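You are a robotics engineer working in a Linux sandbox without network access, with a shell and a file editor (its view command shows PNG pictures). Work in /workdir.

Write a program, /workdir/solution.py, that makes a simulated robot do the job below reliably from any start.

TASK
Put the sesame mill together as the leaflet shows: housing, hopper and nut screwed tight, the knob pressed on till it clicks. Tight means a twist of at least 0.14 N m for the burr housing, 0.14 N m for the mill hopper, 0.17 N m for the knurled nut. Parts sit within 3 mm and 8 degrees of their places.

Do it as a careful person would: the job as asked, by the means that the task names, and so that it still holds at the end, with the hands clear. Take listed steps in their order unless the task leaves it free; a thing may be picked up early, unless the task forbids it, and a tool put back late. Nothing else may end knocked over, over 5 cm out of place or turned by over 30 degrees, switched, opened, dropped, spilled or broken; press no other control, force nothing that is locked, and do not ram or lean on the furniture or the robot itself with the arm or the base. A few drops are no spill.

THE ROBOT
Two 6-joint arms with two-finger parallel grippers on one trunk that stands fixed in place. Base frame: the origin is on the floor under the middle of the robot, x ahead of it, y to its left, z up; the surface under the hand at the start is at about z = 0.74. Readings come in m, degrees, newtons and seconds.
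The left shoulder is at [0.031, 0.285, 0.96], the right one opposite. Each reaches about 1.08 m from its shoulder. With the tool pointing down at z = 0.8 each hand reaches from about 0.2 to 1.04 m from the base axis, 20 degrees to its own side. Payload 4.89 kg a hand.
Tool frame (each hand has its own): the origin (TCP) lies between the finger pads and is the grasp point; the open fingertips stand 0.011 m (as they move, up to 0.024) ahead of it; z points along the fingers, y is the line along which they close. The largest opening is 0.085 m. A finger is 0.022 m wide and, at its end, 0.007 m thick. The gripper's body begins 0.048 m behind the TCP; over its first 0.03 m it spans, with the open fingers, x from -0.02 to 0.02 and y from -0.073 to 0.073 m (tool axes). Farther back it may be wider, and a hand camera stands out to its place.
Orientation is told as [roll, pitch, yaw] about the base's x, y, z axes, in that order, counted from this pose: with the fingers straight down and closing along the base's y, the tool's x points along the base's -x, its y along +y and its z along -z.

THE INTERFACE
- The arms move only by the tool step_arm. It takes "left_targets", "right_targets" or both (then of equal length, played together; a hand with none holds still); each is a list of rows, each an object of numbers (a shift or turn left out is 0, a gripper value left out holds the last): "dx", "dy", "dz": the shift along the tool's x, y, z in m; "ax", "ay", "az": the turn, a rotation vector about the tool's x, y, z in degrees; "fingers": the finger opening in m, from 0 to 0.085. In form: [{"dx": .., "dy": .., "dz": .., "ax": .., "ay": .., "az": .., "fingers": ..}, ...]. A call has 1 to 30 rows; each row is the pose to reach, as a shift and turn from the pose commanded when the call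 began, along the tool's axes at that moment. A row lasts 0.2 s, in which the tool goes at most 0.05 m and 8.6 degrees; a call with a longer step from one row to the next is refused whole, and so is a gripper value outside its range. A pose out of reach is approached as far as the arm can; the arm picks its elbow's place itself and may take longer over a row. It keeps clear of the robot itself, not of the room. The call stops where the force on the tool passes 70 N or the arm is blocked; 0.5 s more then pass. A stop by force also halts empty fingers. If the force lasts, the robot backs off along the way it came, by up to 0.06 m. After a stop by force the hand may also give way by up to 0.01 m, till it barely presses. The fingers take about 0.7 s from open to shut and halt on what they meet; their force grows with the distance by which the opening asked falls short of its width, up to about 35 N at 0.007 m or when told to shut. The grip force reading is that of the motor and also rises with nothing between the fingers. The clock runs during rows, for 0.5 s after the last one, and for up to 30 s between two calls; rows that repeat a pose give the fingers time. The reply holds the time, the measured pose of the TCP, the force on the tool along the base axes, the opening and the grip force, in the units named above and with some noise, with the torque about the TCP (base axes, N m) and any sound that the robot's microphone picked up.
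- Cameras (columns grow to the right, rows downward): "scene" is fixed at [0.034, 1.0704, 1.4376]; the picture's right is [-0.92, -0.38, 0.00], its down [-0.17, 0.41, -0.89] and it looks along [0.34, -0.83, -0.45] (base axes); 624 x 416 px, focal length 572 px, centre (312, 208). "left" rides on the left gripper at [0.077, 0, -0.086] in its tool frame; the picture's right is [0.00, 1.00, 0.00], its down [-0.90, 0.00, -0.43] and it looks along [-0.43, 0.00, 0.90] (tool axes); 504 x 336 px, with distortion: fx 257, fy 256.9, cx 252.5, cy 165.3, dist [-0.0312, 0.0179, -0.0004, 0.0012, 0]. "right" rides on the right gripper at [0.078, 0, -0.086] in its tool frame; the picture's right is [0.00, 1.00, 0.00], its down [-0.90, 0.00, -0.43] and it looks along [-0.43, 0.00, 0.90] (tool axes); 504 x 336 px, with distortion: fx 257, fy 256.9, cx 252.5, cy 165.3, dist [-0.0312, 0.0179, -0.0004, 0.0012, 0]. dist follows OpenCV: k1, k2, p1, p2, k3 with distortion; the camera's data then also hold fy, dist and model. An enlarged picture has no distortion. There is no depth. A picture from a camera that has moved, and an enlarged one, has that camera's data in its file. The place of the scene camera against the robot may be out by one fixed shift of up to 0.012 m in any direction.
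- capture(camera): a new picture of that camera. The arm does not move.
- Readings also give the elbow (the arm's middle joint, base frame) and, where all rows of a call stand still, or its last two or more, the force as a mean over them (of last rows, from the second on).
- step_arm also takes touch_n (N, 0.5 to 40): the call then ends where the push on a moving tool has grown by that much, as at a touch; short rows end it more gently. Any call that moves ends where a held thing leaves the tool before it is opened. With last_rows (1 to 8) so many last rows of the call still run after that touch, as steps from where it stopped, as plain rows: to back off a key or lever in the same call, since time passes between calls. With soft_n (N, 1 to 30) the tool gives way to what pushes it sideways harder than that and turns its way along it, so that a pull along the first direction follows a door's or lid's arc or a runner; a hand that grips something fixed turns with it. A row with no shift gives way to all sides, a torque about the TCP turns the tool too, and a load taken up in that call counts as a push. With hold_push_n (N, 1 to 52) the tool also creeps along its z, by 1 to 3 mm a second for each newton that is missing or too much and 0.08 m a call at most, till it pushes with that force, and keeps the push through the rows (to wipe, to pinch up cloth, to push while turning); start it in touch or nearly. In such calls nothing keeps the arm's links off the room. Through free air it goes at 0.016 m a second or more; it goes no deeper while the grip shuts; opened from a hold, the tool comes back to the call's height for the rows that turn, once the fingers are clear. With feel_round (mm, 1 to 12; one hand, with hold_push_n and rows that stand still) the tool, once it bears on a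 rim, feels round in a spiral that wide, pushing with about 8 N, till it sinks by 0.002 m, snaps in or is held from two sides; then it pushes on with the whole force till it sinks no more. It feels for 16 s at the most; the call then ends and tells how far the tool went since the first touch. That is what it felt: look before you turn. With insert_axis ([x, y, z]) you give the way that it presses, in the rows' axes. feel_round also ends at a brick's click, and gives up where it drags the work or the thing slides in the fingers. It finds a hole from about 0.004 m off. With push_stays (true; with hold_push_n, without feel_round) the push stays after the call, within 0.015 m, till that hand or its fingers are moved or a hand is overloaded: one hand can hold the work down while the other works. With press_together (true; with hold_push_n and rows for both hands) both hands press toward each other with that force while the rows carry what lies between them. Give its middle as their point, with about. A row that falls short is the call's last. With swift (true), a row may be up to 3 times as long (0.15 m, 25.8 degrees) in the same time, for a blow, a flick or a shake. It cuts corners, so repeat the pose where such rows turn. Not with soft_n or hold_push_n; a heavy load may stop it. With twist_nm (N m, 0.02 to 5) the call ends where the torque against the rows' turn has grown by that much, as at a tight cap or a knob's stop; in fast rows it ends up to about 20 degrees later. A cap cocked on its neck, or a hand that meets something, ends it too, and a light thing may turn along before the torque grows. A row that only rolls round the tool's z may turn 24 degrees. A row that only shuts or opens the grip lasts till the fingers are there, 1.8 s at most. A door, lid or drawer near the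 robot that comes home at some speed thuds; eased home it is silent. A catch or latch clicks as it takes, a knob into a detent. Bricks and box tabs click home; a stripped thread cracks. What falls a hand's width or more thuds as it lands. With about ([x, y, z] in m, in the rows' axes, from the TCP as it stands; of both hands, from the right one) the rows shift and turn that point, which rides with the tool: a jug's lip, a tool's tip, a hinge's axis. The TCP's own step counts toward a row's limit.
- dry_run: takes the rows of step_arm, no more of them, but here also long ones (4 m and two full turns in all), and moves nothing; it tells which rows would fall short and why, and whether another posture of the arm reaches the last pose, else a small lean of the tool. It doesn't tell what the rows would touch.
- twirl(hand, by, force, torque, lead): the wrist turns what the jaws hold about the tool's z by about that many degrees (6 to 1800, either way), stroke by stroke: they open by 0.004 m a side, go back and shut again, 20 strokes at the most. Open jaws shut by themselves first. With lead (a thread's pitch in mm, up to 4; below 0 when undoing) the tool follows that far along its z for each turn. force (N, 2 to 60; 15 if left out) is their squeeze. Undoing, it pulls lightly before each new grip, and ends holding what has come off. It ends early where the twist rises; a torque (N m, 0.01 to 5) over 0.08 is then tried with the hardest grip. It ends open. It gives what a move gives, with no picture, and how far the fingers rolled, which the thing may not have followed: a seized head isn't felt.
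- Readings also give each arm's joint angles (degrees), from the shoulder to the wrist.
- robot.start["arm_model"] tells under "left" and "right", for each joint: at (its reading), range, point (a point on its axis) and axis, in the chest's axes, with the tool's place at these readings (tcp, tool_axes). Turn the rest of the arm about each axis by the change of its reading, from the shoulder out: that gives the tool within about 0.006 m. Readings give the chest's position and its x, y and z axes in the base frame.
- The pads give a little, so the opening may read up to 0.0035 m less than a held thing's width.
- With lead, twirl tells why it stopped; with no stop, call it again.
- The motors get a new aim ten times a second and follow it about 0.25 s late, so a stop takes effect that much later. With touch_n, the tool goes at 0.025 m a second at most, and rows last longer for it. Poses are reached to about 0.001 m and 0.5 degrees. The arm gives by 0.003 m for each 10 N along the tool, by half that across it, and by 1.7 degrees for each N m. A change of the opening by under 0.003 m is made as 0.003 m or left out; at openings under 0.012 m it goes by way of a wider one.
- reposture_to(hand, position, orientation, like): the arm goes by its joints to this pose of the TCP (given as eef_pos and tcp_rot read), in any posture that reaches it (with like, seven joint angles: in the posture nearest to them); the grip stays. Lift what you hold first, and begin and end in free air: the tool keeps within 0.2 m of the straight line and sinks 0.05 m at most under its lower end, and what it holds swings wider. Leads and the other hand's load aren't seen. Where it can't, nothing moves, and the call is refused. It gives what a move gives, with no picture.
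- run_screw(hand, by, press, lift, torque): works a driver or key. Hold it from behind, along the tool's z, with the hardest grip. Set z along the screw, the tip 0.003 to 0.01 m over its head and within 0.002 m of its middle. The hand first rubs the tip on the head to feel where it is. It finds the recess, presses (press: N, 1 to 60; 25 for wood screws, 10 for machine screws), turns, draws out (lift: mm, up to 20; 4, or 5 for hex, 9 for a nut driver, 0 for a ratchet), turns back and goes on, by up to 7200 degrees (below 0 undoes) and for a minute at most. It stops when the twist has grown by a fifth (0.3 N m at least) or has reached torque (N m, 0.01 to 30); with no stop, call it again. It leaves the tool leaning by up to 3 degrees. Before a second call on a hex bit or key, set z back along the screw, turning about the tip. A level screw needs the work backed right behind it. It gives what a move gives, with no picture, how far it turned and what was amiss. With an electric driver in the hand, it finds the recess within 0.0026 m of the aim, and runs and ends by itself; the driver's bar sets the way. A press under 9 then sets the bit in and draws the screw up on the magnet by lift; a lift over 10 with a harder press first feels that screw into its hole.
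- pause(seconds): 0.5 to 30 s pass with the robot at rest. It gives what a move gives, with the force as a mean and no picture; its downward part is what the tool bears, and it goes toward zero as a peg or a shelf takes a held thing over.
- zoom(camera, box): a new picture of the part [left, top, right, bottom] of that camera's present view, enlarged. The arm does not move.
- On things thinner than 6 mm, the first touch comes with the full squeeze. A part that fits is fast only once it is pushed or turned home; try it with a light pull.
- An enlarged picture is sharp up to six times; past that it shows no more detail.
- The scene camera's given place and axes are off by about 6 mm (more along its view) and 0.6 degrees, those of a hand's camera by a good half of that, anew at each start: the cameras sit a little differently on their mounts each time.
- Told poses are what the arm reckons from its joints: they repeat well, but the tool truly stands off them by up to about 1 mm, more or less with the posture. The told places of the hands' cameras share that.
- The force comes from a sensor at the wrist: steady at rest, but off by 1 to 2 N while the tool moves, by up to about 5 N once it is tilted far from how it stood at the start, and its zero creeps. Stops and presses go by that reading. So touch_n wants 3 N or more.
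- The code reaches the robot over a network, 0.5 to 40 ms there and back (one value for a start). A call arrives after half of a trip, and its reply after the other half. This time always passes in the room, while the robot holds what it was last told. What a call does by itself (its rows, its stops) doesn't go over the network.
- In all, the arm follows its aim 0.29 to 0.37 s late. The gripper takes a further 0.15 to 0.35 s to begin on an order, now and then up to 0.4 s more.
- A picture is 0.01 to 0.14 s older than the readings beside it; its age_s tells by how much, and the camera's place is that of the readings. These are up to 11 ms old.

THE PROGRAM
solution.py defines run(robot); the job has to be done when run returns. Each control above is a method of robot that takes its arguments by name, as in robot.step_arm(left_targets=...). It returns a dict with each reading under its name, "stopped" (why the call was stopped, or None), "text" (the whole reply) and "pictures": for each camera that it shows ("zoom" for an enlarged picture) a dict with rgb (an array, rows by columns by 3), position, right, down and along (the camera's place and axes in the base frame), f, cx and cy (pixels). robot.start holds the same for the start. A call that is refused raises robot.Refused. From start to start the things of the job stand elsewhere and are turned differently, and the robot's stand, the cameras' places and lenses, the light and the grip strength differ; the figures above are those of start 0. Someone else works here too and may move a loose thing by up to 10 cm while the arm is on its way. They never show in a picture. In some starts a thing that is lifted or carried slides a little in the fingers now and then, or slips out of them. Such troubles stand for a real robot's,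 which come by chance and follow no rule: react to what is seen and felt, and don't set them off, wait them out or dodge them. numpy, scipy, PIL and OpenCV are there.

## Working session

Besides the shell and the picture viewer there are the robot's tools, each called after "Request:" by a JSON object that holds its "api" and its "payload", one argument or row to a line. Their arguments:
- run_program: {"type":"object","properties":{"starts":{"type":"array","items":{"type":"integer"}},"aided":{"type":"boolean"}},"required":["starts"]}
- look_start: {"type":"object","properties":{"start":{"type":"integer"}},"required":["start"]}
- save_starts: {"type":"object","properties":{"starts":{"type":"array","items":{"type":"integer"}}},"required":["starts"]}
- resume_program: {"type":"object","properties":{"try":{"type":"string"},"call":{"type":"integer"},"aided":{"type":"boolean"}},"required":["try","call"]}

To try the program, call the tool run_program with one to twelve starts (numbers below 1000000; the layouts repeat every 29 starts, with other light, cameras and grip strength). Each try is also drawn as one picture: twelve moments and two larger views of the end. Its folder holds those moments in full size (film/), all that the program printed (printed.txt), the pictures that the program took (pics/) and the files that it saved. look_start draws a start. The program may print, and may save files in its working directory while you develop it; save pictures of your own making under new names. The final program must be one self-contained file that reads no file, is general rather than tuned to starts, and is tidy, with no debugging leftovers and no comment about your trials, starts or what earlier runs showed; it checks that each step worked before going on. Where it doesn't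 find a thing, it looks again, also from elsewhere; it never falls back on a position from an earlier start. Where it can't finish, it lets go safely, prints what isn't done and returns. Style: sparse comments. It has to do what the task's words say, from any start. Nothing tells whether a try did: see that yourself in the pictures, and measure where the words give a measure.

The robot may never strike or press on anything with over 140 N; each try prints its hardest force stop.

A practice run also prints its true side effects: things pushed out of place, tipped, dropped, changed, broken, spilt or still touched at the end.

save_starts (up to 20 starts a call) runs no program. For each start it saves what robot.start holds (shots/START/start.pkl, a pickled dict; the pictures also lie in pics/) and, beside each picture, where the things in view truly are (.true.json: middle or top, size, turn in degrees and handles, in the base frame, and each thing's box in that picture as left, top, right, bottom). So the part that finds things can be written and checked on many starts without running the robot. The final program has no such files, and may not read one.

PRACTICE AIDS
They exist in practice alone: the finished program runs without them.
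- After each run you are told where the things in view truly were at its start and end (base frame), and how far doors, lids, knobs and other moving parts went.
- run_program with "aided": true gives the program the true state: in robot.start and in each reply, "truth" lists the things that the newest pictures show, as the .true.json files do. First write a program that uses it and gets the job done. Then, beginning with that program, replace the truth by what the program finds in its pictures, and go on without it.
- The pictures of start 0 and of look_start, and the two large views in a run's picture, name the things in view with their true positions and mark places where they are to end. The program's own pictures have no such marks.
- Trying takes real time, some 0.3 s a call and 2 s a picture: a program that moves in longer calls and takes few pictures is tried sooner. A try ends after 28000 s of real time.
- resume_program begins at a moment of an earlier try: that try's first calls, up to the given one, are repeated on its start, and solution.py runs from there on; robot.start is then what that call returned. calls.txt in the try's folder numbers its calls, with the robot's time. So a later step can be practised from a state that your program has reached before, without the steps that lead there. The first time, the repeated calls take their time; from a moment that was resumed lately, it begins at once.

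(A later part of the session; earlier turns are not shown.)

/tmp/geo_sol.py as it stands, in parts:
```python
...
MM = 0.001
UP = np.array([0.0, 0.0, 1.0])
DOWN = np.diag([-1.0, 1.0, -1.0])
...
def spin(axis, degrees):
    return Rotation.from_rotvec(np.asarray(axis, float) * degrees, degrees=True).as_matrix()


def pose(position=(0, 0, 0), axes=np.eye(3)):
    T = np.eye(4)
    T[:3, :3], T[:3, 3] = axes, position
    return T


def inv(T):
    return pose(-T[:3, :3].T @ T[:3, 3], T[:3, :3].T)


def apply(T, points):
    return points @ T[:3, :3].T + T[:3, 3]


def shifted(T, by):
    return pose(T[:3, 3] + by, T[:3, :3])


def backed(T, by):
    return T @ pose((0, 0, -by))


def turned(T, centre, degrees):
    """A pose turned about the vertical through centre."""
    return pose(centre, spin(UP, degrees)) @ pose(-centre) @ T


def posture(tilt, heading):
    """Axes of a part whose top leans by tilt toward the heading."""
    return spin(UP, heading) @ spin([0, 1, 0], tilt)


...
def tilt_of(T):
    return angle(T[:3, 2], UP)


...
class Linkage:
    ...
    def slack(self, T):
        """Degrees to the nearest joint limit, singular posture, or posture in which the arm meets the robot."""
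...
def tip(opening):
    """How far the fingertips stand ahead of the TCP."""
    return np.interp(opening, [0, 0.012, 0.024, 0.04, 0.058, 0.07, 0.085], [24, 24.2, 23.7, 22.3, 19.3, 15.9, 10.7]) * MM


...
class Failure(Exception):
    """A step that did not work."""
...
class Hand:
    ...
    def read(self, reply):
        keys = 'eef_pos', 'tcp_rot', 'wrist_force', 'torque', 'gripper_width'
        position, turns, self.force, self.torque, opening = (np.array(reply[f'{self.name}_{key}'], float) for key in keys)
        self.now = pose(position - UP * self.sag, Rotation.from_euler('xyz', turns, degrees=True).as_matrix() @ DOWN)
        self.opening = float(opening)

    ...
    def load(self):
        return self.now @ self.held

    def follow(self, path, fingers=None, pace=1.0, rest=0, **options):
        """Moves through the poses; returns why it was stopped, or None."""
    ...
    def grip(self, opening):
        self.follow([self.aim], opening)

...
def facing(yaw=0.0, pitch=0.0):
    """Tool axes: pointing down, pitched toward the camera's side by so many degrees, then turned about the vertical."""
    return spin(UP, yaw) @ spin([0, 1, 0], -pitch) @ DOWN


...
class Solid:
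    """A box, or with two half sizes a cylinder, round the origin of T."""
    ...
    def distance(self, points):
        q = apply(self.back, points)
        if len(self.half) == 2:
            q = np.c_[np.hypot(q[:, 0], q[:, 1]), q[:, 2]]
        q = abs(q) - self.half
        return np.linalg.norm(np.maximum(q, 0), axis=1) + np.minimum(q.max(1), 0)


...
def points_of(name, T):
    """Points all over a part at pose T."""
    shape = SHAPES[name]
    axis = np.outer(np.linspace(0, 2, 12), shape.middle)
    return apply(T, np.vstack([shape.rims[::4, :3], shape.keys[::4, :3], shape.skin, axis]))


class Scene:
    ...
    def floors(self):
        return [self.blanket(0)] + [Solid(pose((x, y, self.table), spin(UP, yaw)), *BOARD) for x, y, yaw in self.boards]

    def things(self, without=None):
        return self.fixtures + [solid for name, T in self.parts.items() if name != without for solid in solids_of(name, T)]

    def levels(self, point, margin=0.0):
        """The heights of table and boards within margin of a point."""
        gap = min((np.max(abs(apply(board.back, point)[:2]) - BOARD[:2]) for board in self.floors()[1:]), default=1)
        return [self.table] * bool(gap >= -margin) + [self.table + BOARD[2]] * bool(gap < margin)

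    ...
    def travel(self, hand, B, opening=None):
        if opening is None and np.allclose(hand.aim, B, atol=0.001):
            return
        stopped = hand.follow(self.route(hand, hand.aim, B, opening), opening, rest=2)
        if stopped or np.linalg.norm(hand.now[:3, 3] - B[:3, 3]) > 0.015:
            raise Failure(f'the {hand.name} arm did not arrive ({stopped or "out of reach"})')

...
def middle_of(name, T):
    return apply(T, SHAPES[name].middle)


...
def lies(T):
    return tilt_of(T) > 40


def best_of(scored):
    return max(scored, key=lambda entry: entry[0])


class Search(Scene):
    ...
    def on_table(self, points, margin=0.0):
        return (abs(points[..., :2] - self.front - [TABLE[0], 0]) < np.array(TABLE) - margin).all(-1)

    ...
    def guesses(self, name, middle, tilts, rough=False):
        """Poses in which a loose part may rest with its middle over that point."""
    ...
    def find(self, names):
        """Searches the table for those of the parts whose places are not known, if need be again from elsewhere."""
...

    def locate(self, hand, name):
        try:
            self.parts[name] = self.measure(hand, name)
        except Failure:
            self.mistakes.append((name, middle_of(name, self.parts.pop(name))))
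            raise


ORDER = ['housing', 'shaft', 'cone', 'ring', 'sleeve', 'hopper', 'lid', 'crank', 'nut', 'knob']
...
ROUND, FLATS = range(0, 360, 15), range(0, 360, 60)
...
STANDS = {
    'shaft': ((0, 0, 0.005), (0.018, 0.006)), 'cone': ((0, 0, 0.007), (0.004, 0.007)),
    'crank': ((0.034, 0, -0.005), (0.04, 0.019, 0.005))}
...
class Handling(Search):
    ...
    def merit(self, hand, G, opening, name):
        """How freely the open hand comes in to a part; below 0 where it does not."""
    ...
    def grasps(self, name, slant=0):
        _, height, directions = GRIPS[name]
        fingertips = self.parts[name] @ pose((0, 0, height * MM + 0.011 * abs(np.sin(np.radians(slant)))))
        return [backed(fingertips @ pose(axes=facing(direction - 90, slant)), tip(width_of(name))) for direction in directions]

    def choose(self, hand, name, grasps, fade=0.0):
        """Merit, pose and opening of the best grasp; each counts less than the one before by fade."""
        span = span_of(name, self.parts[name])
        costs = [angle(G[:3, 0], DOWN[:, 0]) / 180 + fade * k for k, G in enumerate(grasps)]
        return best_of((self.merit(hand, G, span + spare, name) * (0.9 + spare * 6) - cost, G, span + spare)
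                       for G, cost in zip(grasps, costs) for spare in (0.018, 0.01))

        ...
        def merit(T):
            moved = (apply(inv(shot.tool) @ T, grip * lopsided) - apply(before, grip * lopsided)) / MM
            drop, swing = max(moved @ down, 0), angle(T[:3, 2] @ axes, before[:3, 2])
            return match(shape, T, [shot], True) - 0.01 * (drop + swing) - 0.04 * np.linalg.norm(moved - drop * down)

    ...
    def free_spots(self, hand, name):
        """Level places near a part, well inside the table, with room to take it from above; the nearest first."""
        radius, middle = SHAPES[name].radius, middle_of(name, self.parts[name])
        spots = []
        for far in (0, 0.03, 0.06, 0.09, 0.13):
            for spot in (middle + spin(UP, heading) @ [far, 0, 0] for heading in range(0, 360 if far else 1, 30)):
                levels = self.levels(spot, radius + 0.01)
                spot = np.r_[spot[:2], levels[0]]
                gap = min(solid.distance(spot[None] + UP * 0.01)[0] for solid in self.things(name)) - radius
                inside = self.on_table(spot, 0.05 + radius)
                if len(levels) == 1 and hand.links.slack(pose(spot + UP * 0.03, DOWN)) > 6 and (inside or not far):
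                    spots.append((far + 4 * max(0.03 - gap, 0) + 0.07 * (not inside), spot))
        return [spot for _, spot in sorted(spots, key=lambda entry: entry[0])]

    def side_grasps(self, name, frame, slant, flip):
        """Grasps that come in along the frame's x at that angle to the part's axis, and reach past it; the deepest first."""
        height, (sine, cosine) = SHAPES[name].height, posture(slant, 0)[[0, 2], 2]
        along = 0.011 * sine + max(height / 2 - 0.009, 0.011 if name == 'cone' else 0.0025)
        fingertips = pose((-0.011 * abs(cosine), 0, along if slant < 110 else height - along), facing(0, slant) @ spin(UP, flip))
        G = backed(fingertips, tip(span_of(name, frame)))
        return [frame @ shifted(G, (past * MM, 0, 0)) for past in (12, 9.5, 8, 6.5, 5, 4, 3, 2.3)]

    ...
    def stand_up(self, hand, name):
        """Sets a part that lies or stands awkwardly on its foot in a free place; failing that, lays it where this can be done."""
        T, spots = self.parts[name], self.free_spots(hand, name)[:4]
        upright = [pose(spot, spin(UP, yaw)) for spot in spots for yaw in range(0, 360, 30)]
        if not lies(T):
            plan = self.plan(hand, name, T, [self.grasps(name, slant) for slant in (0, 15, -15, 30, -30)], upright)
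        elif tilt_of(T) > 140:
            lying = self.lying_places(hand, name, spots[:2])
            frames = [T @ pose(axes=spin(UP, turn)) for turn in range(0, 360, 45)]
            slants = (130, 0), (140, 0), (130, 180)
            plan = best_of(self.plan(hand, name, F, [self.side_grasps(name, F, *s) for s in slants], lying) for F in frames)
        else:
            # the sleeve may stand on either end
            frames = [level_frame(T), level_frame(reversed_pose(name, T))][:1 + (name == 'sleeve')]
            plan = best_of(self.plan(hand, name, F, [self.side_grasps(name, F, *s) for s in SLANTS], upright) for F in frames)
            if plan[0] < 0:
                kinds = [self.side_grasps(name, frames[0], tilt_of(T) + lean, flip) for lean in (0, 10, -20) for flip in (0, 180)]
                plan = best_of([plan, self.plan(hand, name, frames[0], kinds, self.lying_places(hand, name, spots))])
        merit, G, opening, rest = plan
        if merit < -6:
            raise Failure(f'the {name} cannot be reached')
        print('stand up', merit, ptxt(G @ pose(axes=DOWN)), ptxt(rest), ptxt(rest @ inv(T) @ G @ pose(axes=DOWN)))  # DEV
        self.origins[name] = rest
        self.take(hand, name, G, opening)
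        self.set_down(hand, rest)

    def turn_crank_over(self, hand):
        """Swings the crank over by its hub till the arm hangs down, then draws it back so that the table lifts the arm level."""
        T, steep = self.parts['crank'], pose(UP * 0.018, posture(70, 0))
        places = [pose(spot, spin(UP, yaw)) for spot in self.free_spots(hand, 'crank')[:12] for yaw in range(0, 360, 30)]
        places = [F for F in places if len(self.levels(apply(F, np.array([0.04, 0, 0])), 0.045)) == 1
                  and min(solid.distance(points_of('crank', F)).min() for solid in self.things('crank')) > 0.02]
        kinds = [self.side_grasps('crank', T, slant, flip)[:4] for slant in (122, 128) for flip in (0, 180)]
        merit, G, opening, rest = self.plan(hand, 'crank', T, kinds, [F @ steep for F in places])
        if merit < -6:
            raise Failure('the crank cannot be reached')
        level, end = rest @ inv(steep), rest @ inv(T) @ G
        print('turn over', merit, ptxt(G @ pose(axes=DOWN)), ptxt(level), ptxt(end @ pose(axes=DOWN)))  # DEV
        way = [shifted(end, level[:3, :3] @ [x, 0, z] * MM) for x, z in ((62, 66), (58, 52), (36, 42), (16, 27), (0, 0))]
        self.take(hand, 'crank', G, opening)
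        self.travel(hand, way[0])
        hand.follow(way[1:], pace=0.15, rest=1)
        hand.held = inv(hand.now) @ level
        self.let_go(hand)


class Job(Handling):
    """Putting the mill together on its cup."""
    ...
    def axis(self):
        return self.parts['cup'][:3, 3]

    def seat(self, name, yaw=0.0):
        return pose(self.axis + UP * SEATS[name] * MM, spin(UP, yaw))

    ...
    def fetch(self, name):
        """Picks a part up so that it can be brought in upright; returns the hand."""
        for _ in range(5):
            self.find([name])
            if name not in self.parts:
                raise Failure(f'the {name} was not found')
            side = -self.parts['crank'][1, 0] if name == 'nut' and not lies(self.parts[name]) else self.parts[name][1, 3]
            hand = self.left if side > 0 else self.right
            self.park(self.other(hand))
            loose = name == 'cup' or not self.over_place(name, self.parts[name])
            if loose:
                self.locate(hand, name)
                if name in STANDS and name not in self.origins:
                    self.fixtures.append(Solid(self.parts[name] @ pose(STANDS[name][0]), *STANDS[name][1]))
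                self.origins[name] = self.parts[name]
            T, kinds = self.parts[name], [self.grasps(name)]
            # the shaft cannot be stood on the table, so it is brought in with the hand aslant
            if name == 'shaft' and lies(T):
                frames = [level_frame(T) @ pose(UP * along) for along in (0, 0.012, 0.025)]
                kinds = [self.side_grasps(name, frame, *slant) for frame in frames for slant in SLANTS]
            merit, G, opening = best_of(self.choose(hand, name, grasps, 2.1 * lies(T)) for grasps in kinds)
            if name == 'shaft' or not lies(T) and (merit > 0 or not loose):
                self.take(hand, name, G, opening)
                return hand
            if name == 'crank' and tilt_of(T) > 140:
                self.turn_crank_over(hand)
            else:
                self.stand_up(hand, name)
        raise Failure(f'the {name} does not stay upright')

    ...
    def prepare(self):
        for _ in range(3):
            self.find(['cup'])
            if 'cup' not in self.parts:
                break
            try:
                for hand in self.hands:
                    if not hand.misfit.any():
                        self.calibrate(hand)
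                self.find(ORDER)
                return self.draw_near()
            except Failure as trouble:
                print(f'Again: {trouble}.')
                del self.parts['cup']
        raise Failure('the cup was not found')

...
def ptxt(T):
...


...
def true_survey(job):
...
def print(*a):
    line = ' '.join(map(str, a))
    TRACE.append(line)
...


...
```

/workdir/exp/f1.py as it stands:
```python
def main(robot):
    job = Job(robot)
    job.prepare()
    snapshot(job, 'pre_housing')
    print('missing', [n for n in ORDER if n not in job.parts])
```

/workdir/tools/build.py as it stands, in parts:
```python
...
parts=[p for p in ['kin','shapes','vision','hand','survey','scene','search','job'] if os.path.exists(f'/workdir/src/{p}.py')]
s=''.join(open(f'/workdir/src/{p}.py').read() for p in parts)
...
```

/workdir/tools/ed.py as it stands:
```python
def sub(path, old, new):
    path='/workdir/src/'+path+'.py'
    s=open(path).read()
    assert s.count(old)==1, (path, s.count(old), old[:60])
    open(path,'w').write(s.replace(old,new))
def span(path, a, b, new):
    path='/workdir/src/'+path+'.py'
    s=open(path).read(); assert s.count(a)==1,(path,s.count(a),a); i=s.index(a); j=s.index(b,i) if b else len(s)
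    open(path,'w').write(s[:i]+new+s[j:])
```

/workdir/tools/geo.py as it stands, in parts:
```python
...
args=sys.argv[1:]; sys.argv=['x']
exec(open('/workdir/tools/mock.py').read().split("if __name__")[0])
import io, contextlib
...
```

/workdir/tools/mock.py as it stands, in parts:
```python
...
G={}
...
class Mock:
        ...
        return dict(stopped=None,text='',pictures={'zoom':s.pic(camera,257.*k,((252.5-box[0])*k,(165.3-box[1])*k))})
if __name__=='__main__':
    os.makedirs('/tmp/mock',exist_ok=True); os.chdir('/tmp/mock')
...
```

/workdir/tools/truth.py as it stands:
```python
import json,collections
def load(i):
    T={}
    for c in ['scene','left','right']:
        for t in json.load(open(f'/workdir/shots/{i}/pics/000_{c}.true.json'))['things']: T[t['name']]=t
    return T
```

```bash
cd /workdir; cat > tools/cover.py <<'E'
"""how often a dropped part lands where no grasp fits"""
import sys, time
args=sys.argv[1:]; sys.argv=['x']
exec(open('/workdir/tools/mock.py').read().split("if __name__")[0])
import io, contextlib
class Done(Exception): pass
N=int(os.environ.get('N',12))
for spec in args:
  name,tilt=spec.split(':'); tilt=int(tilt); res=[]; t0=time.time()
  for i in range(N):
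    rng=np.random.default_rng(i+100); lay=int(rng.integers(29))
    m=Mock(lay); job=Job(m); G['TRUTH']=[load(lay)]; m.start['truth']=list(load(lay).values())
    try: true_survey(job)
    except KeyError: continue
    if name not in job.parts or 'cup' not in job.parts: continue
    for n in STANDS:
        if n in job.parts: job.fixtures.append(Solid(job.parts[n]@pose(STANDS[n][0]),*STANDS[n][1])); job.origins[n]=job.parts[n]
    for n in ORDER[:ORDER.index(name)]:
        job.mill.append(n); job.parts[n]=job.seat(n,90)
    job.upset.add(name); start=middle_of(name,job.parts[name]); tight=os.environ.get('TIGHT')
    for _ in range(20000):
        mid=start+(job.axis-start)*rng.uniform(0,1)+np.r_[rng.normal(0,0.04,2),0]
        P=job.guesses(name,mid,(tilt,),True); P=P[rng.integers(len(P))]
        if name=='crank' and P[2,3]>job.table+0.018 and tilt==0: continue
        P=turned(P,mid,rng.uniform(0,360))@pose(axes=spin(UP,rng.uniform(0,360)*(name!="crank")))
        pts=points_of(name,P); lv=len(job.levels(mid,0.004))
        gb=min(s.distance(pts+UP*0.002).min() for s in job.floors()[1:]) if job.levels(mid)==[job.table] else 1
        gt=min(s.distance(pts).min() for s in job.things(name))
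        if lv==1 and min(gb,gt)>0.0003 and job.on_table(mid,0.03) and (not tight or min(gb,gt)<0.006): break
    job.parts[name]=P; log=[]
    job.locate=lambda h,n:None; job.park=lambda h:None
    def take(hand,n,Gp,opening):
        log.append(round(float(job.merit(hand,Gp,opening,n)),1))
        if sys._getframe(1).f_code.co_name=='fetch': raise Done
        if sys._getframe(1).f_code.co_name=='turn_crank_over': raise Done
    job.take=take
    def set_down(hand,rest): job.parts[name]=rest
    job.set_down=set_down
    try:
        with contextlib.redirect_stdout(io.StringIO()): job.fetch(name)
    except Done: pass
    except Failure as e: log.append(-99)
    res.append((min(log),len(log)))
    if min(log)<0: print('   ',i,lay,ptxt(P),'board %.0f thing %.0f'%(gb*1000,gt*1000),log)
  print(spec,'n',len(res),'bad',sum(r[0]<0 for r in res),'awful',sum(r[0]<-2 for r in res),'steps %.1f'%np.mean([r[1] for r in res]),'%.0fs'%(time.time()-t0),flush=True)
E
python tools/build.py --exp exp/f1.py --out /tmp/geo_sol.py
(SOL=/tmp/geo_sol.py TIGHT=1 timeout 550 python tools/cover.py crank:0 crank:184 sleeve:90 cone:99 cone:0 nut:0 nut:90 nut:180 > /tmp/c1.txt 2>&1 &
SOL=/tmp/geo_sol.py TIGHT=1 timeout 550 python tools/cover.py knob:83 ring:0 ring:90 ring:180 lid:0 lid:180 shaft:92 housing:0 housing:90 hopper:90 > /tmp/c2.txt 2>&1; wait); cat /tmp/c1.txt /tmp/c2.txt
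```

```text
    6 15 (557.7 -309.4 749.0 t0.0>0 y-63.8) board 1000 thing 4 [-2.6, 18.0]
    7 3 (635.8 -112.2 740.0 t0.0>0 y-83.2) board 44 thing 4 [11.9, 18.0, 18.0, 18.0, 18.0, -99]
    9 16 (542.7 -159.0 749.0 t0.0>0 y-145.8) board 1000 thing 4 [-2.6, 15.7]
crank:0 n 9 bad 3 awful 3 steps 2.0 14s
    0 22 (658.9 -117.9 752.0 t176.0>32 y32.2) board 64 thing 3 [-99]
    6 15 (493.5 -268.0 761.0 t176.0>-130 y-130.3) board 1000 thing 3 [-3.1]
    7 3 (588.8 -345.6 761.0 t176.0>32 y31.8) board 1000 thing 3 [-4.1]
    8 0 (553.4 -77.3 752.0 t176.0>24 y24.3) board 107 thing 1 [-99]
    9 16 (542.4 -159.3 761.0 t176.0>34 y34.2) board 1000 thing 5 [-99]
    10 17 (609.6 -187.7 752.0 t176.0>-11 y-11.1) board 25 thing 1 [-99]
    11 13 (734.0 -181.4 761.0 t176.0>30 y29.6) board 1000 thing 5 [-99]
crank:184 n 9 bad 7 awful 7 steps 1.0 8s
    0 22 (584.7 235.4 756.4 t90.0>-71 y18.8) board 1000 thing 2 [-2.2, 18.0, 18.0, 18.0, 18.0, -99]
    3 16 (522.3 266.6 756.4 t90.0>98 y8.3) board 1000 thing 2 [-2.2, 18.0, 18.0]
    10 17 (411.1 18.3 747.4 t90.0>31 y121.1) board 48 thing 6 [-4.8, 18.0]
    11 13 (616.2 82.0 747.4 t90.0>48 y137.8) board 116 thing 2 [-4.3, 18.0, 18.0, 18.0]
sleeve:90 n 9 bad 4 awful 4 steps 2.8 113s
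    0 22 (572.6 28.4 753.3 t99.0>-18 y68.7) board 130 thing 3 [-99]
    8 0 (444.1 13.5 753.3 t99.0>157 y54.6) board 79 thing 1 [-99]
    11 13 (635.7 110.9 753.3 t99.0>33 y136.3) board 104 thing 1 [-99]
cone:99 n 9 bad 3 awful 3 steps 1.9 36s
cone:0 n 9 bad 0 awful 0 steps 1.0 1s
nut:0 n 9 bad 0 awful 0 steps 1.6 27s
    2 12 (380.2 -78.0 752.1 t90.0>106 y16.0) board 120 thing 4 [-4.5, 18.0]
    3 16 (509.6 -12.8 752.1 t90.0>62 y152.5) board 105 thing 1 [-1.8, 18.0]
    7 3 (504.3 -387.8 761.1 t90.0>-35 y-125.1) board 1000 thing 4 [-99]
nut:90 n 9 bad 3 awful 2 steps 2.0 36s
    3 16 (425.8 -41.2 757.0 t180.0>111 y-108.8) board 72 thing 3 [-99]
    9 16 (494.9 -37.4 757.0 t180.0>-165 y-129.4) board 72 thing 3 [-99]
nut:180 n 9 bad 2 awful 2 steps 2.6 68s
    6 15 (439.7 -43.2 749.8 t83.0>163 y-115.0) board 151 thing 5 [-99]
    7 3 (602.3 -126.3 749.8 t83.0>22 y-94.1) board 97 thing 1 [-99]
knob:83 n 9 bad 2 awful 2 steps 1.9 29s
ring:0 n 9 bad 0 awful 0 steps 1.0 3s
    9 16 (433.7 73.8 760.4 t90.0>-121 y-31.2) board 168 thing 1 [-99]
    11 13 (785.3 84.6 760.4 t90.0>123 y33.1) board 135 thing 1 [-3.2, 18.0, 18.0]
ring:90 n 9 bad 2 awful 2 steps 2.1 31s
    8 0 (478.8 -8.1 764.0 t180.0>107 y-7.6) board 98 thing 1 [-99]
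ring:180 n 9 bad 1 awful 1 steps 2.8 62s
lid:0 n 9 bad 0 awful 0 steps 1.0 4s
    0 22 (592.1 -160.3 757.0 t180.0>-9 y-44.2) board 3 thing 55 [-0.2, 18.0, 18.0]
lid:180 n 9 bad 1 awful 0 steps 3.0 72s
    0 22 (678.1 42.1 747.5 t92.0>-163 y62.4) board 136 thing 3 [-12.6]
    2 12 (588.3 109.7 756.5 t92.0>149 y61.0) board 1000 thing 1 [-3.9]
    7 3 (599.7 6.7 747.5 t92.0>-47 y-138.7) board 121 thing 5 [-1018.0]
    9 16 (441.3 157.6 747.5 t92.0>-79 y-176.2) board 93 thing 2 [-7.3]
    10 17 (478.6 79.8 756.5 t92.0>26 y111.6) board 1000 thing 4 [-3.6]
    11 13 (540.0 142.5 747.5 t92.0>-23 y-115.0) board 91 thing 5 [-33.4]
shaft:92 n 9 bad 6 awful 6 steps 1.0 18s
housing:0 n 9 bad 0 awful 0 steps 1.0 4s
housing:90 n 9 bad 0 awful 0 steps 2.0 29s
    2 12 (661.7 -360.6 769.2 t90.0>16 y105.6) board 112 thing 5 [-99]
hopper:90 n 9 bad 1 awful 1 steps 2.3 34s
```

```bash
cd /workdir; grep -h -A1 "^stand up\|^turn over" runs/*/trace.txt | grep -v '^--' | paste - - | awk '$3<6' | sed 's/([^)]*)//g' | cut -c1-120; echo; grep -H "gripped.*merit" runs/*/trace.txt | awk '$6<4' | cut -c1-120; cat exp/u2.py
```

```text
stand up 3.1828193671049334   	[236] gripped sleeve 0.0 merit 3.6 
stand up 1.223727488056661   	Again: the right arm finds no clear way.
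stand up 1.0131189311510225   	Again: the right arm finds no clear way.
stand up -1.1855261264418822   	[295] gripped knob 0.0237 merit 18.0 
stand up 5.831888792865749   	[403] gripped crank 0.0188 merit 6.8 
turn over -5.03384479291329   	[488] gripped crank 0.0188 merit -4.3 
stand up -1.040143789478435   	[153] gripped knob 0.024 merit 18.0 
turn over -1.942911008405412   	[222] gripped crank 0.0279 merit -0.7 
stand up 3.017711152537325   	[464] gripped knob 0.0236 merit 4.3 
stand up -5.708880289529785   	[314] gripped crank 0.0369 merit -4.5 
stand up -5.993880703745077   	[324] gripped crank 0.0369 merit -4.9 
stand up -5.748124801166671   	[362] gripped crank 0.0369 merit -4.6 
stand up -5.7437837685767565   	[410] gripped crank 0.0369 merit -4.6 
stand up -5.852210546506665   	[420] gripped crank 0.0369 merit -4.8 

runs/037_start46/trace.txt:[236] gripped sleeve 0.0 merit 3.6 (298.9 279.0 779.7 t9.5>-1 y-3.1)
runs/042_start14/trace.txt:[383] gripped crank 0.0188 merit 3.1 (469.2 -221.7 775.7 t0.4>-59 y-162.7)
runs/042_start14/trace.txt:[424] gripped crank 0.0188 merit 2.0 (470.1 -223.7 776.9 t0.3>108 y179.4)
runs/042_start14/trace.txt:[488] gripped crank 0.0188 merit -4.3 (456.7 -218.0 775.4 t57.0>152 y-28.4)
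runs/042_start20/trace.txt:[222] gripped crank 0.0279 merit -0.7 (621.8 -206.7 786.8 t55.3>66 y66.4)
runs/042_start20/trace.txt:[508] gripped shaft 0.0079 merit 2.5 (673.6 199.7 776.1 t34.2>-180 y-0.9)
runs/046_start115/trace.txt:[314] gripped crank 0.0369 merit -4.5 (631.5 -125.3 771.6 t0.2>46 y162.9)
runs/046_start115/trace.txt:[324] gripped crank 0.0369 merit -4.9 (617.4 -120.2 774.1 t29.9>163 y163.0)
runs/046_start115/trace.txt:[362] gripped crank 0.0369 merit -4.6 (631.1 -125.1 771.6 t0.1>28 y163.4)
runs/046_start115/trace.txt:[410] gripped crank 0.0369 merit -4.6 (631.5 -124.8 771.6 t0.3>91 y163.0)
runs/046_start115/trace.txt:[420] gripped crank 0.0369 merit -4.8 (618.3 -121.1 773.8 t30.0>163 y163.5)
PLANS = {10: 'crank:flip cone:lie nut:flip ring:flip', 11: 'crank:side knob:flip cone:flip hopper:flip', 14: 'cone:flip crank:side crank:flip lid:flip',
         20: 'knob:flip crank:flip ring:flip housing:none shaft:lie'}


def lay_crank(job):
    job.find(['crank'])
    hand = job.left if job.parts['crank'][1, 3] > 0 else job.right
    T = job.parts['crank']
    spots = job.free_spots(hand, 'crank')
    hand = job.fetch('crank')
    places = [pose(spot, spin(UP, yaw_of(T) + a)) for spot in spots for a in (0, 30, -30, 60, -60)]
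    places = [F for F in places if len(job.levels(apply(F, np.array([0.04, 0, 0])), 0.045)) == 1
              and min(solid.distance(points_of('crank', F)).min() for solid in job.things('crank')) > 0.03]
    job.set_down(hand, places[0])


def side(job, name):
    lay_crank(job)
    usual, GRIPS['crank'] = GRIPS['crank'], (19, 5.3, (0, 180))
    try:
        topple(job, name, 80)
    finally:
        GRIPS['crank'] = usual


def topple(job, name, pitch=68):
    job.find([name])
    hand = job.left if job.parts[name][1, 3] > 0 else job.right
    spots = [s for s in job.free_spots(hand, name) if name not in STANDS or np.linalg.norm(s[:2] - job.parts[name][:2, 3]) > 0.07]
    hand = job.fetch(name)
    best = []
    for k, spot in enumerate(spots[:10]):
        for yaw in range(-180, 180, 15):
            R = pose(axes=facing(yaw, pitch))
            pts = points_of(name, R @ hand.held)
            mid = middle_of(name, R @ hand.held)
            goal = shifted(R, np.r_[spot[:2] - mid[:2], spot[2] + 0.003 - pts[:, 2].min()])
            goal = shifted(goal, UP * max(0, 0.002 - job.room(hand, [goal], hull(hand.width + 0.02), job.floors())) * (hand.links.slack(goal) > 2))
            gap = min(s.distance(points_of(name, goal @ hand.held)).min() for s in job.things())
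            best.append((min(job.merit(hand, goal, hand.width + 0.02, name), 14) - k * 0.3 + min(gap, 0.025) * 400 - abs(yaw) / 90, goal))
    merit, goal = best_of(best)
    print('topple', merit, ptxt(goal @ pose(axes=DOWN)))
    job.travel(hand, shifted(goal, UP * 0.03))
    hand.follow([goal], rest=1)
    hand.part = None
    hand.grip(hand.width + 0.02)
    hand.follow([shifted(backed(goal, 0.05), UP * 0.04)], pace=0.5)


def flip(job, name):
    if name == 'crank':
        lay_crank(job)
    for _ in range(3):
        job.find([name])
        hand = job.left if job.parts[name][1, 3] > 0 else job.right
        job.park(job.other(hand))
        job.locate(hand, name)
        T = job.parts[name]
        if tilt_of(T) > 140:
            break
        if name in STANDS and name not in job.origins:
            job.fixtures.append(Solid(T @ pose(STANDS[name][0]), *STANDS[name][1]))
            job.origins[name] = T
        if name == 'cone' and not lies(T):
            topple(job, name)
            continue
        job.parts[name] = T @ pose(UP * SHAPES[name].height, spin([1, 0, 0], 180))
        job.turn_crank_over(hand) if name == 'crank' else job.stand_up(hand, name)
        job.parts[name] = job.parts[name] @ pose(UP * SHAPES[name].height, spin([1, 0, 0], 180))
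    job.parts.pop(name)


def main(robot):
    job = Job(robot)
    job.prepare()
    k = min(PLANS, key=lambda k: np.abs(np.array(TRUTH[k]['mill cup']['centre'][:2]) - job.axis[:2]).sum())
    for item in PLANS[k].split():
        name, how = item.split(':')
        snapshot(job, 'up_' + name + how)
        try:
            try:
                {'lie': topple, 'flip': flip, 'side': side, 'none': lambda *a: 0}[how](job, name)
            except Failure as trouble:
                print('Again (upsetting):', trouble)
                job.free_hands()
            snapshot(job, 'down_' + name + how)
            if name in ('housing', 'shaft'):
                job.fit_part(name)
                print('Not a failure:', item, 'fitted', COUNT[0])
                continue
            for attempt in range(2):
                try:
                    hand = job.fetch(name)
                    ok = job.inspect(hand)
                    job.free_hands()
                    print('Not a failure:', item, ok, COUNT[0])
                    break
                except Failure as trouble:
                    print('Again:', trouble, COUNT[0])
                    job.free_hands()
        except Failure as trouble:
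            print('Not done:', item, trouble, COUNT[0])
    for hand in job.hands:
        job.park(hand)
```

```bash
cd /workdir; python - <<'E'
exec(open('/workdir/tools/ed.py').read())
sub('job', '''    def side_grasps(self, name, frame, slant, flip):''', '''    def upright_places(self, hand, name):
        """Poses on its foot from which a part can be taken in the usual way."""
        spots = self.free_spots(hand, name)[:16 if name == 'crank' else 4]
        places = [pose(spot, spin(UP, yaw)) for spot in spots for yaw in range(0, 360, 30)]
        if name != 'crank':
            return places
        grasp = inv(self.parts[name]) @ self.grasps(name)[0]
        return [T for T in places if len(self.levels(apply(T, np.array([0.04, 0, 0])), 0.045)) == 1
                and self.gap(name, points_of(name, T)) > 0.02 and self.merit(hand, T @ grasp, 0.037, name) > 10]

    def nudge(self, hand, name):
        """Pushes a part that no grasp fits toward more room, with the fingers shut."""
        points, plans = points_of(name, self.parts[name]), [(-np.inf, None, None)]
        middle, floor = (points.min(0) + points.max(0)) / 2, points[:, 2].min()
        boards = self.floors()[1:] * bool(floor < self.table + 0.004)
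        for heading in range(0, 360, 15):
            way, across, _ = spin(UP, heading).T
            gaps = [self.gap(name, points + way * far + UP * 0.002, boards) for far in (0, 0.01, 0.02, 0.035)]
            end, met = middle + way * 0.035, (points - middle)[abs((points - middle) @ across) < 0.008]
            if min(gaps[1:]) < min(gaps[0], 0.002) or self.levels(end, 0.012) != self.levels(middle) or not self.on_table(end, 0.05):
                continue
            for height, flip in ((0.003, 0), (0.003, 180), (0.011, 0), (0.011, 180)):
                behind = (met @ way)[met[:, 2] + middle[2] > floor + height + 0.002].min(initial=np.inf)
                if behind < np.inf:
                    start = pose((*(middle + way * (behind - 0.015))[:2], floor + height + tip(0)), facing(heading + flip))
                    ease = min(self.merit(hand, shifted(start, way * far), 0, name) for far in (0, 0.02, 0.039))
                    plans.append((ease if ease < 1 else min(ease, 10) + min(gaps[-1], 0.04) / MM - height / MM, start, way))
        merit, start, way = best_of(plans)
        if merit < 0:
            raise Failure(f'the {name} cannot be reached')
        print('nudge', merit, ptxt(start @ pose(axes=DOWN)), way.round(2))  # DEV
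        self.upset.add(name)
        self.travel(hand, shifted(start, UP * (np.ptp(points[:, 2]) + 0.01)), 0)
        if not hand.follow([start], touch_n=4, rest=1):
            hand.follow([shifted(start, way * 0.039)], touch_n=5, rest=1)
            self.parts[name] = shifted(self.parts[name], way * max((hand.now - start)[:3, 3] @ way - 0.004, 0))
        hand.follow([shifted(hand.aim, -way * 0.004), shifted(hand.aim, UP * 0.06 - way * 0.004)], pace=0.5)
        hand.grip(0.06)

    def side_grasps(self, name, frame, slant, flip):''')
sub('job', '''        T, spots = self.parts[name], self.free_spots(hand, name)[:4]
        upright = [pose(spot, spin(UP, yaw)) for spot in spots for yaw in range(0, 360, 30)]
        if not lies(T):
            plan = self.plan(hand, name, T, [self.grasps(name, slant) for slant in (0, 15, -15, 30, -30)], upright)
''', '''        T, spots, upright = self.parts[name], self.free_spots(hand, name)[:4], self.upright_places(hand, name)
        if not lies(T):
            kinds = [self.grasps(name, slant) for slant in (0, 15, -15, 30, -30)]
            # above its arm the crank's hub can be held from any side
            kinds += [[backed(kinds[0][0], 0.0025) @ pose(axes=spin(UP, turn)) for turn in ROUND]] * (name == 'crank')
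            plan = self.plan(hand, name, T, kinds, upright)
''')
sub('job', '''        if merit < -6:
            raise Failure(f'the {name} cannot be reached')
        print('stand up\'''', '''        if merit < -2:
            return self.nudge(hand, name)
        print('stand up\'''')
sub('job', '''        places = [pose(spot, spin(UP, yaw)) for spot in self.free_spots(hand, 'crank')[:12] for yaw in range(0, 360, 30)]
        places = [F for F in places if len(self.levels(apply(F, np.array([0.04, 0, 0])), 0.045)) == 1
                  and min(solid.distance(points_of('crank', F)).min() for solid in self.things('crank')) > 0.02]
''', '')
sub('job', '''[F @ steep for F in places])
        if merit < -6:
            raise Failure('the crank cannot be reached')
''', '''[F @ steep for F in self.upright_places(hand, 'crank')])
        if merit < -2:
            return self.nudge(hand, 'crank')
''')
sub('job', '''                gap = min(solid.distance(spot[None] + UP * 0.01)[0] for solid in self.things(name)) - radius
''', '''                gap = self.gap(name, spot[None] + UP * 0.01) - radius
''')
sub('job', '''            if name == 'shaft' or not lies(T) and (merit > 0 or not loose):
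                self.take(hand, name, G, opening)
                return hand
            if name == 'crank' and tilt_of(T) > 140:
''', '''            if name == 'shaft' and lies(T) and self.merit(hand, G, opening, name) < 0:
                self.nudge(hand, name)
            elif name == 'shaft' or not lies(T) and (merit > 0 or not loose):
                self.take(hand, name, G, opening)
                return hand
            elif name == 'crank' and tilt_of(T) > 140:
''')
sub('job', "        for _ in range(5):\n            self.find([name])", "        for _ in range(6):\n            self.find([name])")
sub('scene', '''    def levels(self, point''', '''    def gap(self, name, points, more=()):
        """How near these points of a part come to any other thing."""
        return min(solid.distance(points).min() for solid in [*self.things(name), *more])

    def levels(self, point''')
E
python - <<'E'
s=open('/workdir/tools/cover.py').read()
s=s.replace("job.locate=lambda h,n:None;","""
    def locate(h,n):
        if n=='sleeve' and tilt_of(job.parts[n])>140: job.parts[n]=job.parts[n]@pose(UP*0.045,DOWN)
    nudge0=job.nudge
    def nudge(h,n): nudge0(h,n); log.append(77)
    job.nudge=nudge; job.locate=locate;""").replace("    \n    def locate","    def locate")
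s=s.replace("steps %.1f'","nudged %d steps %.1f'").replace("%np.mean([r[1] for r in res])","%(sum(r[2] for r in res),np.mean([r[1] for r in res]))").replace("res.append((min(log),len(log)))","res.append((min(log),len(log),77 in log))")
s=s.replace("if 'cup' not","if 'cup' not").replace("except Failure as e: log.append(-99)","except Failure as e: log.append(-99); print('   ',e)")
open('/workdir/tools/cover.py','w').write(s)
E
python tools/build.py --exp exp/f1.py --out /tmp/geo_sol.py
(SOL=/tmp/geo_sol.py TIGHT=1 timeout 400 python tools/cover.py crank:0 crank:184 sleeve:90 cone:99 nut:90 > /tmp/c1.txt 2>&1 &
SOL=/tmp/geo_sol.py TIGHT=1 timeout 400 python tools/cover.py knob:83 ring:90 shaft:92 hopper:90 nut:180 > /tmp/c2.txt 2>&1; wait); cat /tmp/c1.txt /tmp/c2.txt
```

```text
crank:0 n 9 bad 0 awful 0 nudged 0 steps 1.6 14s
    the crank cannot be reached
    0 22 (658.9 -117.9 752.0 t176.0>32 y32.2) board 64 thing 3 [77, 77, -99]
    the crank does not stay upright
    7 3 (588.8 -345.6 761.0 t176.0>32 y31.8) board 1000 thing 3 [77, 77, 77, 77, 77, 77, -99]
    the crank cannot be reached
    8 0 (553.4 -77.3 752.0 t176.0>24 y24.3) board 107 thing 1 [-99]
    the crank does not stay upright
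    9 16 (542.4 -159.3 761.0 t176.0>34 y34.2) board 1000 thing 5 [77, 77, 77, 77, 77, 77, -99]
    the crank does not stay upright
    10 17 (609.6 -187.7 752.0 t176.0>-11 y-11.1) board 25 thing 1 [77, 77, 77, 77, 77, 77, -99]
    the crank does not stay upright
    11 13 (734.0 -181.4 761.0 t176.0>30 y29.6) board 1000 thing 5 [77, 77, 77, 77, 77, 77, -99]
crank:184 n 9 bad 6 awful 6 nudged 6 steps 4.0 73s
    the sleeve cannot be reached
    10 17 (411.1 18.3 747.4 t90.0>31 y121.1) board 48 thing 6 [-99]
    the sleeve cannot be reached
    11 13 (616.2 82.0 747.4 t90.0>48 y137.8) board 116 thing 2 [-99]
sleeve:90 n 9 bad 2 awful 2 nudged 2 steps 2.0 82s
    the cone cannot be reached
    0 22 (572.6 28.4 753.3 t99.0>-18 y68.7) board 130 thing 3 [-99]
    the cone cannot be reached
    11 13 (635.7 110.9 753.3 t99.0>33 y136.3) board 104 thing 1 [-99]
cone:99 n 9 bad 2 awful 2 nudged 1 steps 2.2 41s
    the nut cannot be reached
    2 12 (380.2 -78.0 752.1 t90.0>106 y16.0) board 120 thing 4 [-99]
    the nut cannot be reached
    3 16 (509.6 -12.8 752.1 t90.0>62 y152.5) board 105 thing 1 [-99]
nut:90 n 9 bad 2 awful 2 nudged 1 steps 2.0 42s
    the knob cannot be reached
    6 15 (439.7 -43.2 749.8 t83.0>163 y-115.0) board 151 thing 5 [-99]
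    the knob cannot be reached
    7 3 (602.3 -126.3 749.8 t83.0>22 y-94.1) board 97 thing 1 [-99]
knob:83 n 9 bad 2 awful 2 nudged 0 steps 1.9 30s
    the ring cannot be reached
    9 16 (433.7 73.8 760.4 t90.0>-121 y-31.2) board 168 thing 1 [-99]
    the ring cannot be reached
    11 13 (785.3 84.6 760.4 t90.0>123 y33.1) board 135 thing 1 [-99]
ring:90 n 9 bad 2 awful 2 nudged 0 steps 1.9 30s
    the shaft cannot be reached
    2 12 (588.3 109.7 756.5 t92.0>149 y61.0) board 1000 thing 1 [-99]
    the shaft cannot be reached
    7 3 (599.7 6.7 747.5 t92.0>-47 y-138.7) board 121 thing 5 [-99]
    the shaft does not stay upright
    11 13 (540.0 142.5 747.5 t92.0>-23 y-115.0) board 91 thing 5 [77, 77, 77, 77, 77, 77, -99]
shaft:92 n 9 bad 3 awful 3 nudged 4 steps 2.3 52s
    the hopper cannot be reached
    2 12 (661.7 -360.6 769.2 t90.0>16 y105.6) board 112 thing 5 [-99]
hopper:90 n 9 bad 1 awful 1 nudged 0 steps 2.3 38s
    the nut cannot be reached
    3 16 (425.8 -41.2 757.0 t180.0>111 y-108.8) board 72 thing 3 [-99]
    the nut cannot be reached
    9 16 (494.9 -37.4 757.0 t180.0>-165 y-129.4) board 72 thing 3 [-99]
nut:180 n 9 bad 2 awful 2 nudged 1 steps 2.7 75s
```

```bash
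cd /workdir; python - <<'E'
s=open('/workdir/tools/cover.py').read()
s=s.replace("rng=np.random.default_rng(i+100)","rng=np.random.default_rng(i+int(os.environ.get('SEED',100)))")
s=s.replace("    try:\n        with contextlib","    if os.environ.get('HOOK'): exec(open(os.environ['HOOK']).read()); continue\n    try:\n        with contextlib")
open('/workdir/tools/cover.py','w').write(s)
open('/tmp/h1.py','w').write('''
for hand in job.hands:
    T=job.parts['crank']
    kinds=[job.side_grasps('crank',T,slant,flip)[:4] for slant in (122,128) for flip in (0,180)]
    e=[round(float(job.choose(hand,'crank',g,0.5)[0]),1) for g in kinds]
    sl=[round(float(hand.links.slack(g[0]))) for g in kinds]
    pl=job.upright_places(hand,'crank')
    p=job.plan(hand,'crank',T,kinds,[F@pose(UP*0.018,posture(70,0)) for F in pl])
    print(i,hand.name,ptxt(T),'mill',job.axis[:2].round(2),e,sl,len(pl),round(float(p[0]),1))
''')
E
SOL=/tmp/geo_sol.py HOOK=/tmp/h1.py N=24 SEED=300 timeout 400 python tools/cover.py crank:184 2>&1 | grep -v Warn | head -60
```

```text
  return _methods._mean(a, axis=axis, dtype=dtype,
  ret = ret.dtype.type(ret / rcount)
0 left (555.4 -104.8 752.0 t176.0>-149 y-148.8) mill [0.51 0.02] [-19.9, -26.0, 16.1, -12.2] [32, 26, 35, 31] 136 -15.4
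0 right (555.4 -104.8 752.0 t176.0>-149 y-148.8) mill [0.51 0.02] [-19.9, -977.9, 16.1, -977.9] [32, -1, 40, 0] 140 -15.4
1 left (461.5 -297.3 771.0 t176.0>58 y58.4) mill [ 0.47 -0.08] [-977.9, -977.7, -977.9, -977.7] [-90, -90, -90, -90] 63 -inf
1 right (461.5 -297.3 771.0 t176.0>58 y58.4) mill [ 0.47 -0.08] [-2.8, -32.3, -3.9, -19.6] [3, 3, 3, 3] 56 -3.4
2 left (465.3 -17.5 752.0 t176.0>69 y68.9) mill [0.54 0.06] [-3.2, -29.8, -1.5, -20.6] [27, 27, 31, 31] 65 -3.9
2 right (465.3 -17.5 752.0 t176.0>69 y68.9) mill [0.54 0.06] [-17.1, -29.8, -1.5, -20.6] [25, 25, 24, 24] 73 -15.5
3 left (576.2 -141.8 771.0 t176.0>-96 y-96.3) mill [ 0.61 -0.06] [-34.0, -34.0, -38.7, -38.7] [17, 17, 23, 23] 42 -inf
3 right (576.2 -141.8 771.0 t176.0>-96 y-96.3) mill [ 0.61 -0.06] [-34.0, -34.0, -38.7, -38.7] [33, 25, 35, 30] 42 -inf
4 left (619.3 -174.0 752.0 t176.0>106 y106.2) mill [ 0.6  -0.03] [-977.7, -977.8, -977.7, -977.8] [-90, -90, -90, -90] 32 -inf
4 right (619.3 -174.0 752.0 t176.0>106 y106.2) mill [ 0.6  -0.03] [13.7, -29.9, 15.9, -20.8] [24, 24, 27, 27] 40 11.7
5 left (652.0 8.8 752.0 t176.0>-2 y-2.5) mill [0.59 0.06] [-32.5, -32.2, -19.8, -19.5] [11, 49, 13, 51] 30 -inf
5 right (652.0 8.8 752.0 t176.0>-2 y-2.5) mill [0.59 0.06] [-38.7, -38.4, -19.8, -19.5] [16, 42, 19, 45] 28 -inf
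6 left (584.7 -191.7 771.0 t176.0>-151 y-150.9) mill [0.54 0.06] [-977.6, -977.9, -2.8, -3.2] [10, 10, 19, 19] 46 -3.9
6 right (584.7 -191.7 771.0 t176.0>-151 y-150.9) mill [0.54 0.06] [-1.5, -977.9, 14.1, -5.5] [38, 2, 45, 3] 42 -2.4
7 left (603.3 -21.0 752.0 t176.0>-6 y-6.4) mill [0.58 0.08] [-32.4, -32.1, -4.3, -11.9] [11, 47, 13, 51] 97 -15.6
7 right (603.3 -21.0 752.0 t176.0>-6 y-6.4) mill [0.58 0.08] [-36.3, -36.0, -7.4, -11.9] [20, 37, 23, 41] 93 -inf
8 left (582.8 -166.9 752.0 t176.0>40 y40.2) mill [ 0.62 -0.08] [16.1, -29.8, 17.2, -20.6] [14, 14, 20, 20] 24 -1.6
8 right (582.8 -166.9 752.0 t176.0>40 y40.2) mill [ 0.62 -0.08] [-27.7, -29.8, 14.1, -20.6] [20, 26, 23, 25] 30 -15.6
9 left (536.9 -332.0 771.0 t176.0>68 y68.5) mill [ 0.46 -0.02] [-977.8, -977.7, -977.8, -977.7] [-90, -90, -90, -90] 53 -inf
9 right (536.9 -332.0 771.0 t176.0>68 y68.5) mill [ 0.46 -0.02] [12.1, -16.2, 12.5, -2.4] [17, 17, 22, 22] 72 11.4
10 left (647.9 -103.2 752.0 t176.0>-79 y-78.6) mill [ 0.6  -0.07] [-33.6, -33.6, -21.0, -20.9] [25, 25, 29, 29] 45 -inf
10 right (647.9 -103.2 752.0 t176.0>-79 y-78.6) mill [ 0.6  -0.07] [-23.1, -25.8, -21.0, -20.9] [22, 22, 26, 26] 46 -inf
12 left (557.5 -183.3 752.0 t176.0>49 y48.7) mill [ 0.5  -0.07] [-2.1, -29.8, -2.5, -20.6] [18, 18, 23, 23] 16 -3.7
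12 right (557.5 -183.3 752.0 t176.0>49 y48.7) mill [ 0.5  -0.07] [-24.6, -29.8, -2.5, -20.6] [22, 22, 21, 21] 17 -16.0
13 left (613.4 -28.5 752.0 t176.0>130 y130.3) mill [0.59 0.06] [-977.7, -977.9, -977.7, -977.9] [-90, -90, -90, -90] 20 -inf
13 right (613.4 -28.5 752.0 t176.0>130 y130.3) mill [0.59 0.06] [-6.7, -30.0, -5.2, -20.8] [29, 29, 32, 32] 20 -7.2
14 left (681.2 18.1 752.0 t176.0>-6 y-5.7) mill [0.68 0.08] [-37.4, -33.6, -7.8, -11.9] [7, 49, 9, 55] 54 -inf
14 right (681.2 18.1 752.0 t176.0>-6 y-5.7) mill [0.68 0.08] [-37.5, -37.1, -17.2, -16.8] [18, 39, 21, 43] 58 -inf
15 left (573.8 -269.0 761.0 t176.0>-169 y-169.4) mill [ 0.62 -0.08] [-977.6, -977.9, -977.6, -978.0] [-90, -90, -90, -90] 44 -inf
15 right (573.8 -269.0 761.0 t176.0>-169 y-169.4) mill [ 0.62 -0.08] [-30.1, -977.9, -2.2, -978.0] [49, -2, 55, -2] 38 -6.7
16 left (441.4 -248.0 761.0 t176.0>-151 y-150.5) mill [ 0.5  -0.07] [-5.2, -17.3, 17.5, -6.2] [24, 24, 28, 28] 63 -6.0
16 right (441.4 -248.0 761.0 t176.0>-151 y-150.5) mill [ 0.5  -0.07] [-5.2, -977.9, 17.5, -19.7] [62, 2, 63, 4] 55 -6.0
17 left (565.5 -160.0 752.0 t176.0>-177 y-176.8) mill [0.51 0.01] [-977.6, -977.9, -977.6, -978.0] [-90, -90, -90, -90] 51 -inf
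17 right (565.5 -160.0 752.0 t176.0>-177 y-176.8) mill [0.51 0.01] [-129.0, -977.9, -104.1, -978.0] [43, -2, 50, -1] 59 -inf
18 left (525.6 -57.7 752.0 t176.0>-120 y-119.9) mill [ 0.6  -0.07] [-14.0, -25.9, -14.5, -14.7] [18, 18, 23, 23] 90 -inf
18 right (525.6 -57.7 752.0 t176.0>-120 y-119.9) mill [ 0.6  -0.07] [-14.0, -28.8, -14.5, -14.7] [37, 8, 44, 10] 89 -inf
19 left (638.4 -156.5 752.0 t176.0>-17 y-17.4) mill [ 0.6 -0.1] [-43.9, -41.4, -18.9, -18.5] [7, 47, 9, 51] 52 -inf
19 right (638.4 -156.5 752.0 t176.0>-17 y-17.4) mill [ 0.6 -0.1] [-33.5, -33.2, -18.9, -18.5] [20, 38, 23, 41] 49 -inf
21 left (549.6 -130.9 752.0 t176.0>130 y130.1) mill [ 0.61 -0.06] [-977.7, -977.9, -977.7, -977.9] [-90, -90, -90, -90] 42 -inf
21 right (549.6 -130.9 752.0 t176.0>130 y130.1) mill [ 0.61 -0.06] [16.7, -30.0, 16.9, -20.8] [35, 23, 37, 28] 46 15.4
22 left (636.1 -58.2 771.0 t176.0>-112 y-111.9) mill [0.66 0.06] [-42.8, -43.0, -41.8, -42.0] [16, 16, 21, 21] 51 -inf
22 right (636.1 -58.2 771.0 t176.0>-112 y-111.9) mill [0.66 0.06] [-977.7, -977.8, -977.7, -977.8] [2, 2, 18, 17] 53 -inf
23 left (639.3 55.1 771.0 t176.0>64 y63.8) mill [0.54 0.06] [-15.1, -15.0, -13.3, -13.1] [17, 17, 22, 22] 101 -inf
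23 right (639.3 55.1 771.0 t176.0>64 y63.8) mill [0.54 0.06] [-16.1, -16.0, 10.3, 10.4] [23, 35, 26, 38] 96 9.7
crank:184 n 0 bad 0 awful 0 nudged 0 steps nan 60s
```

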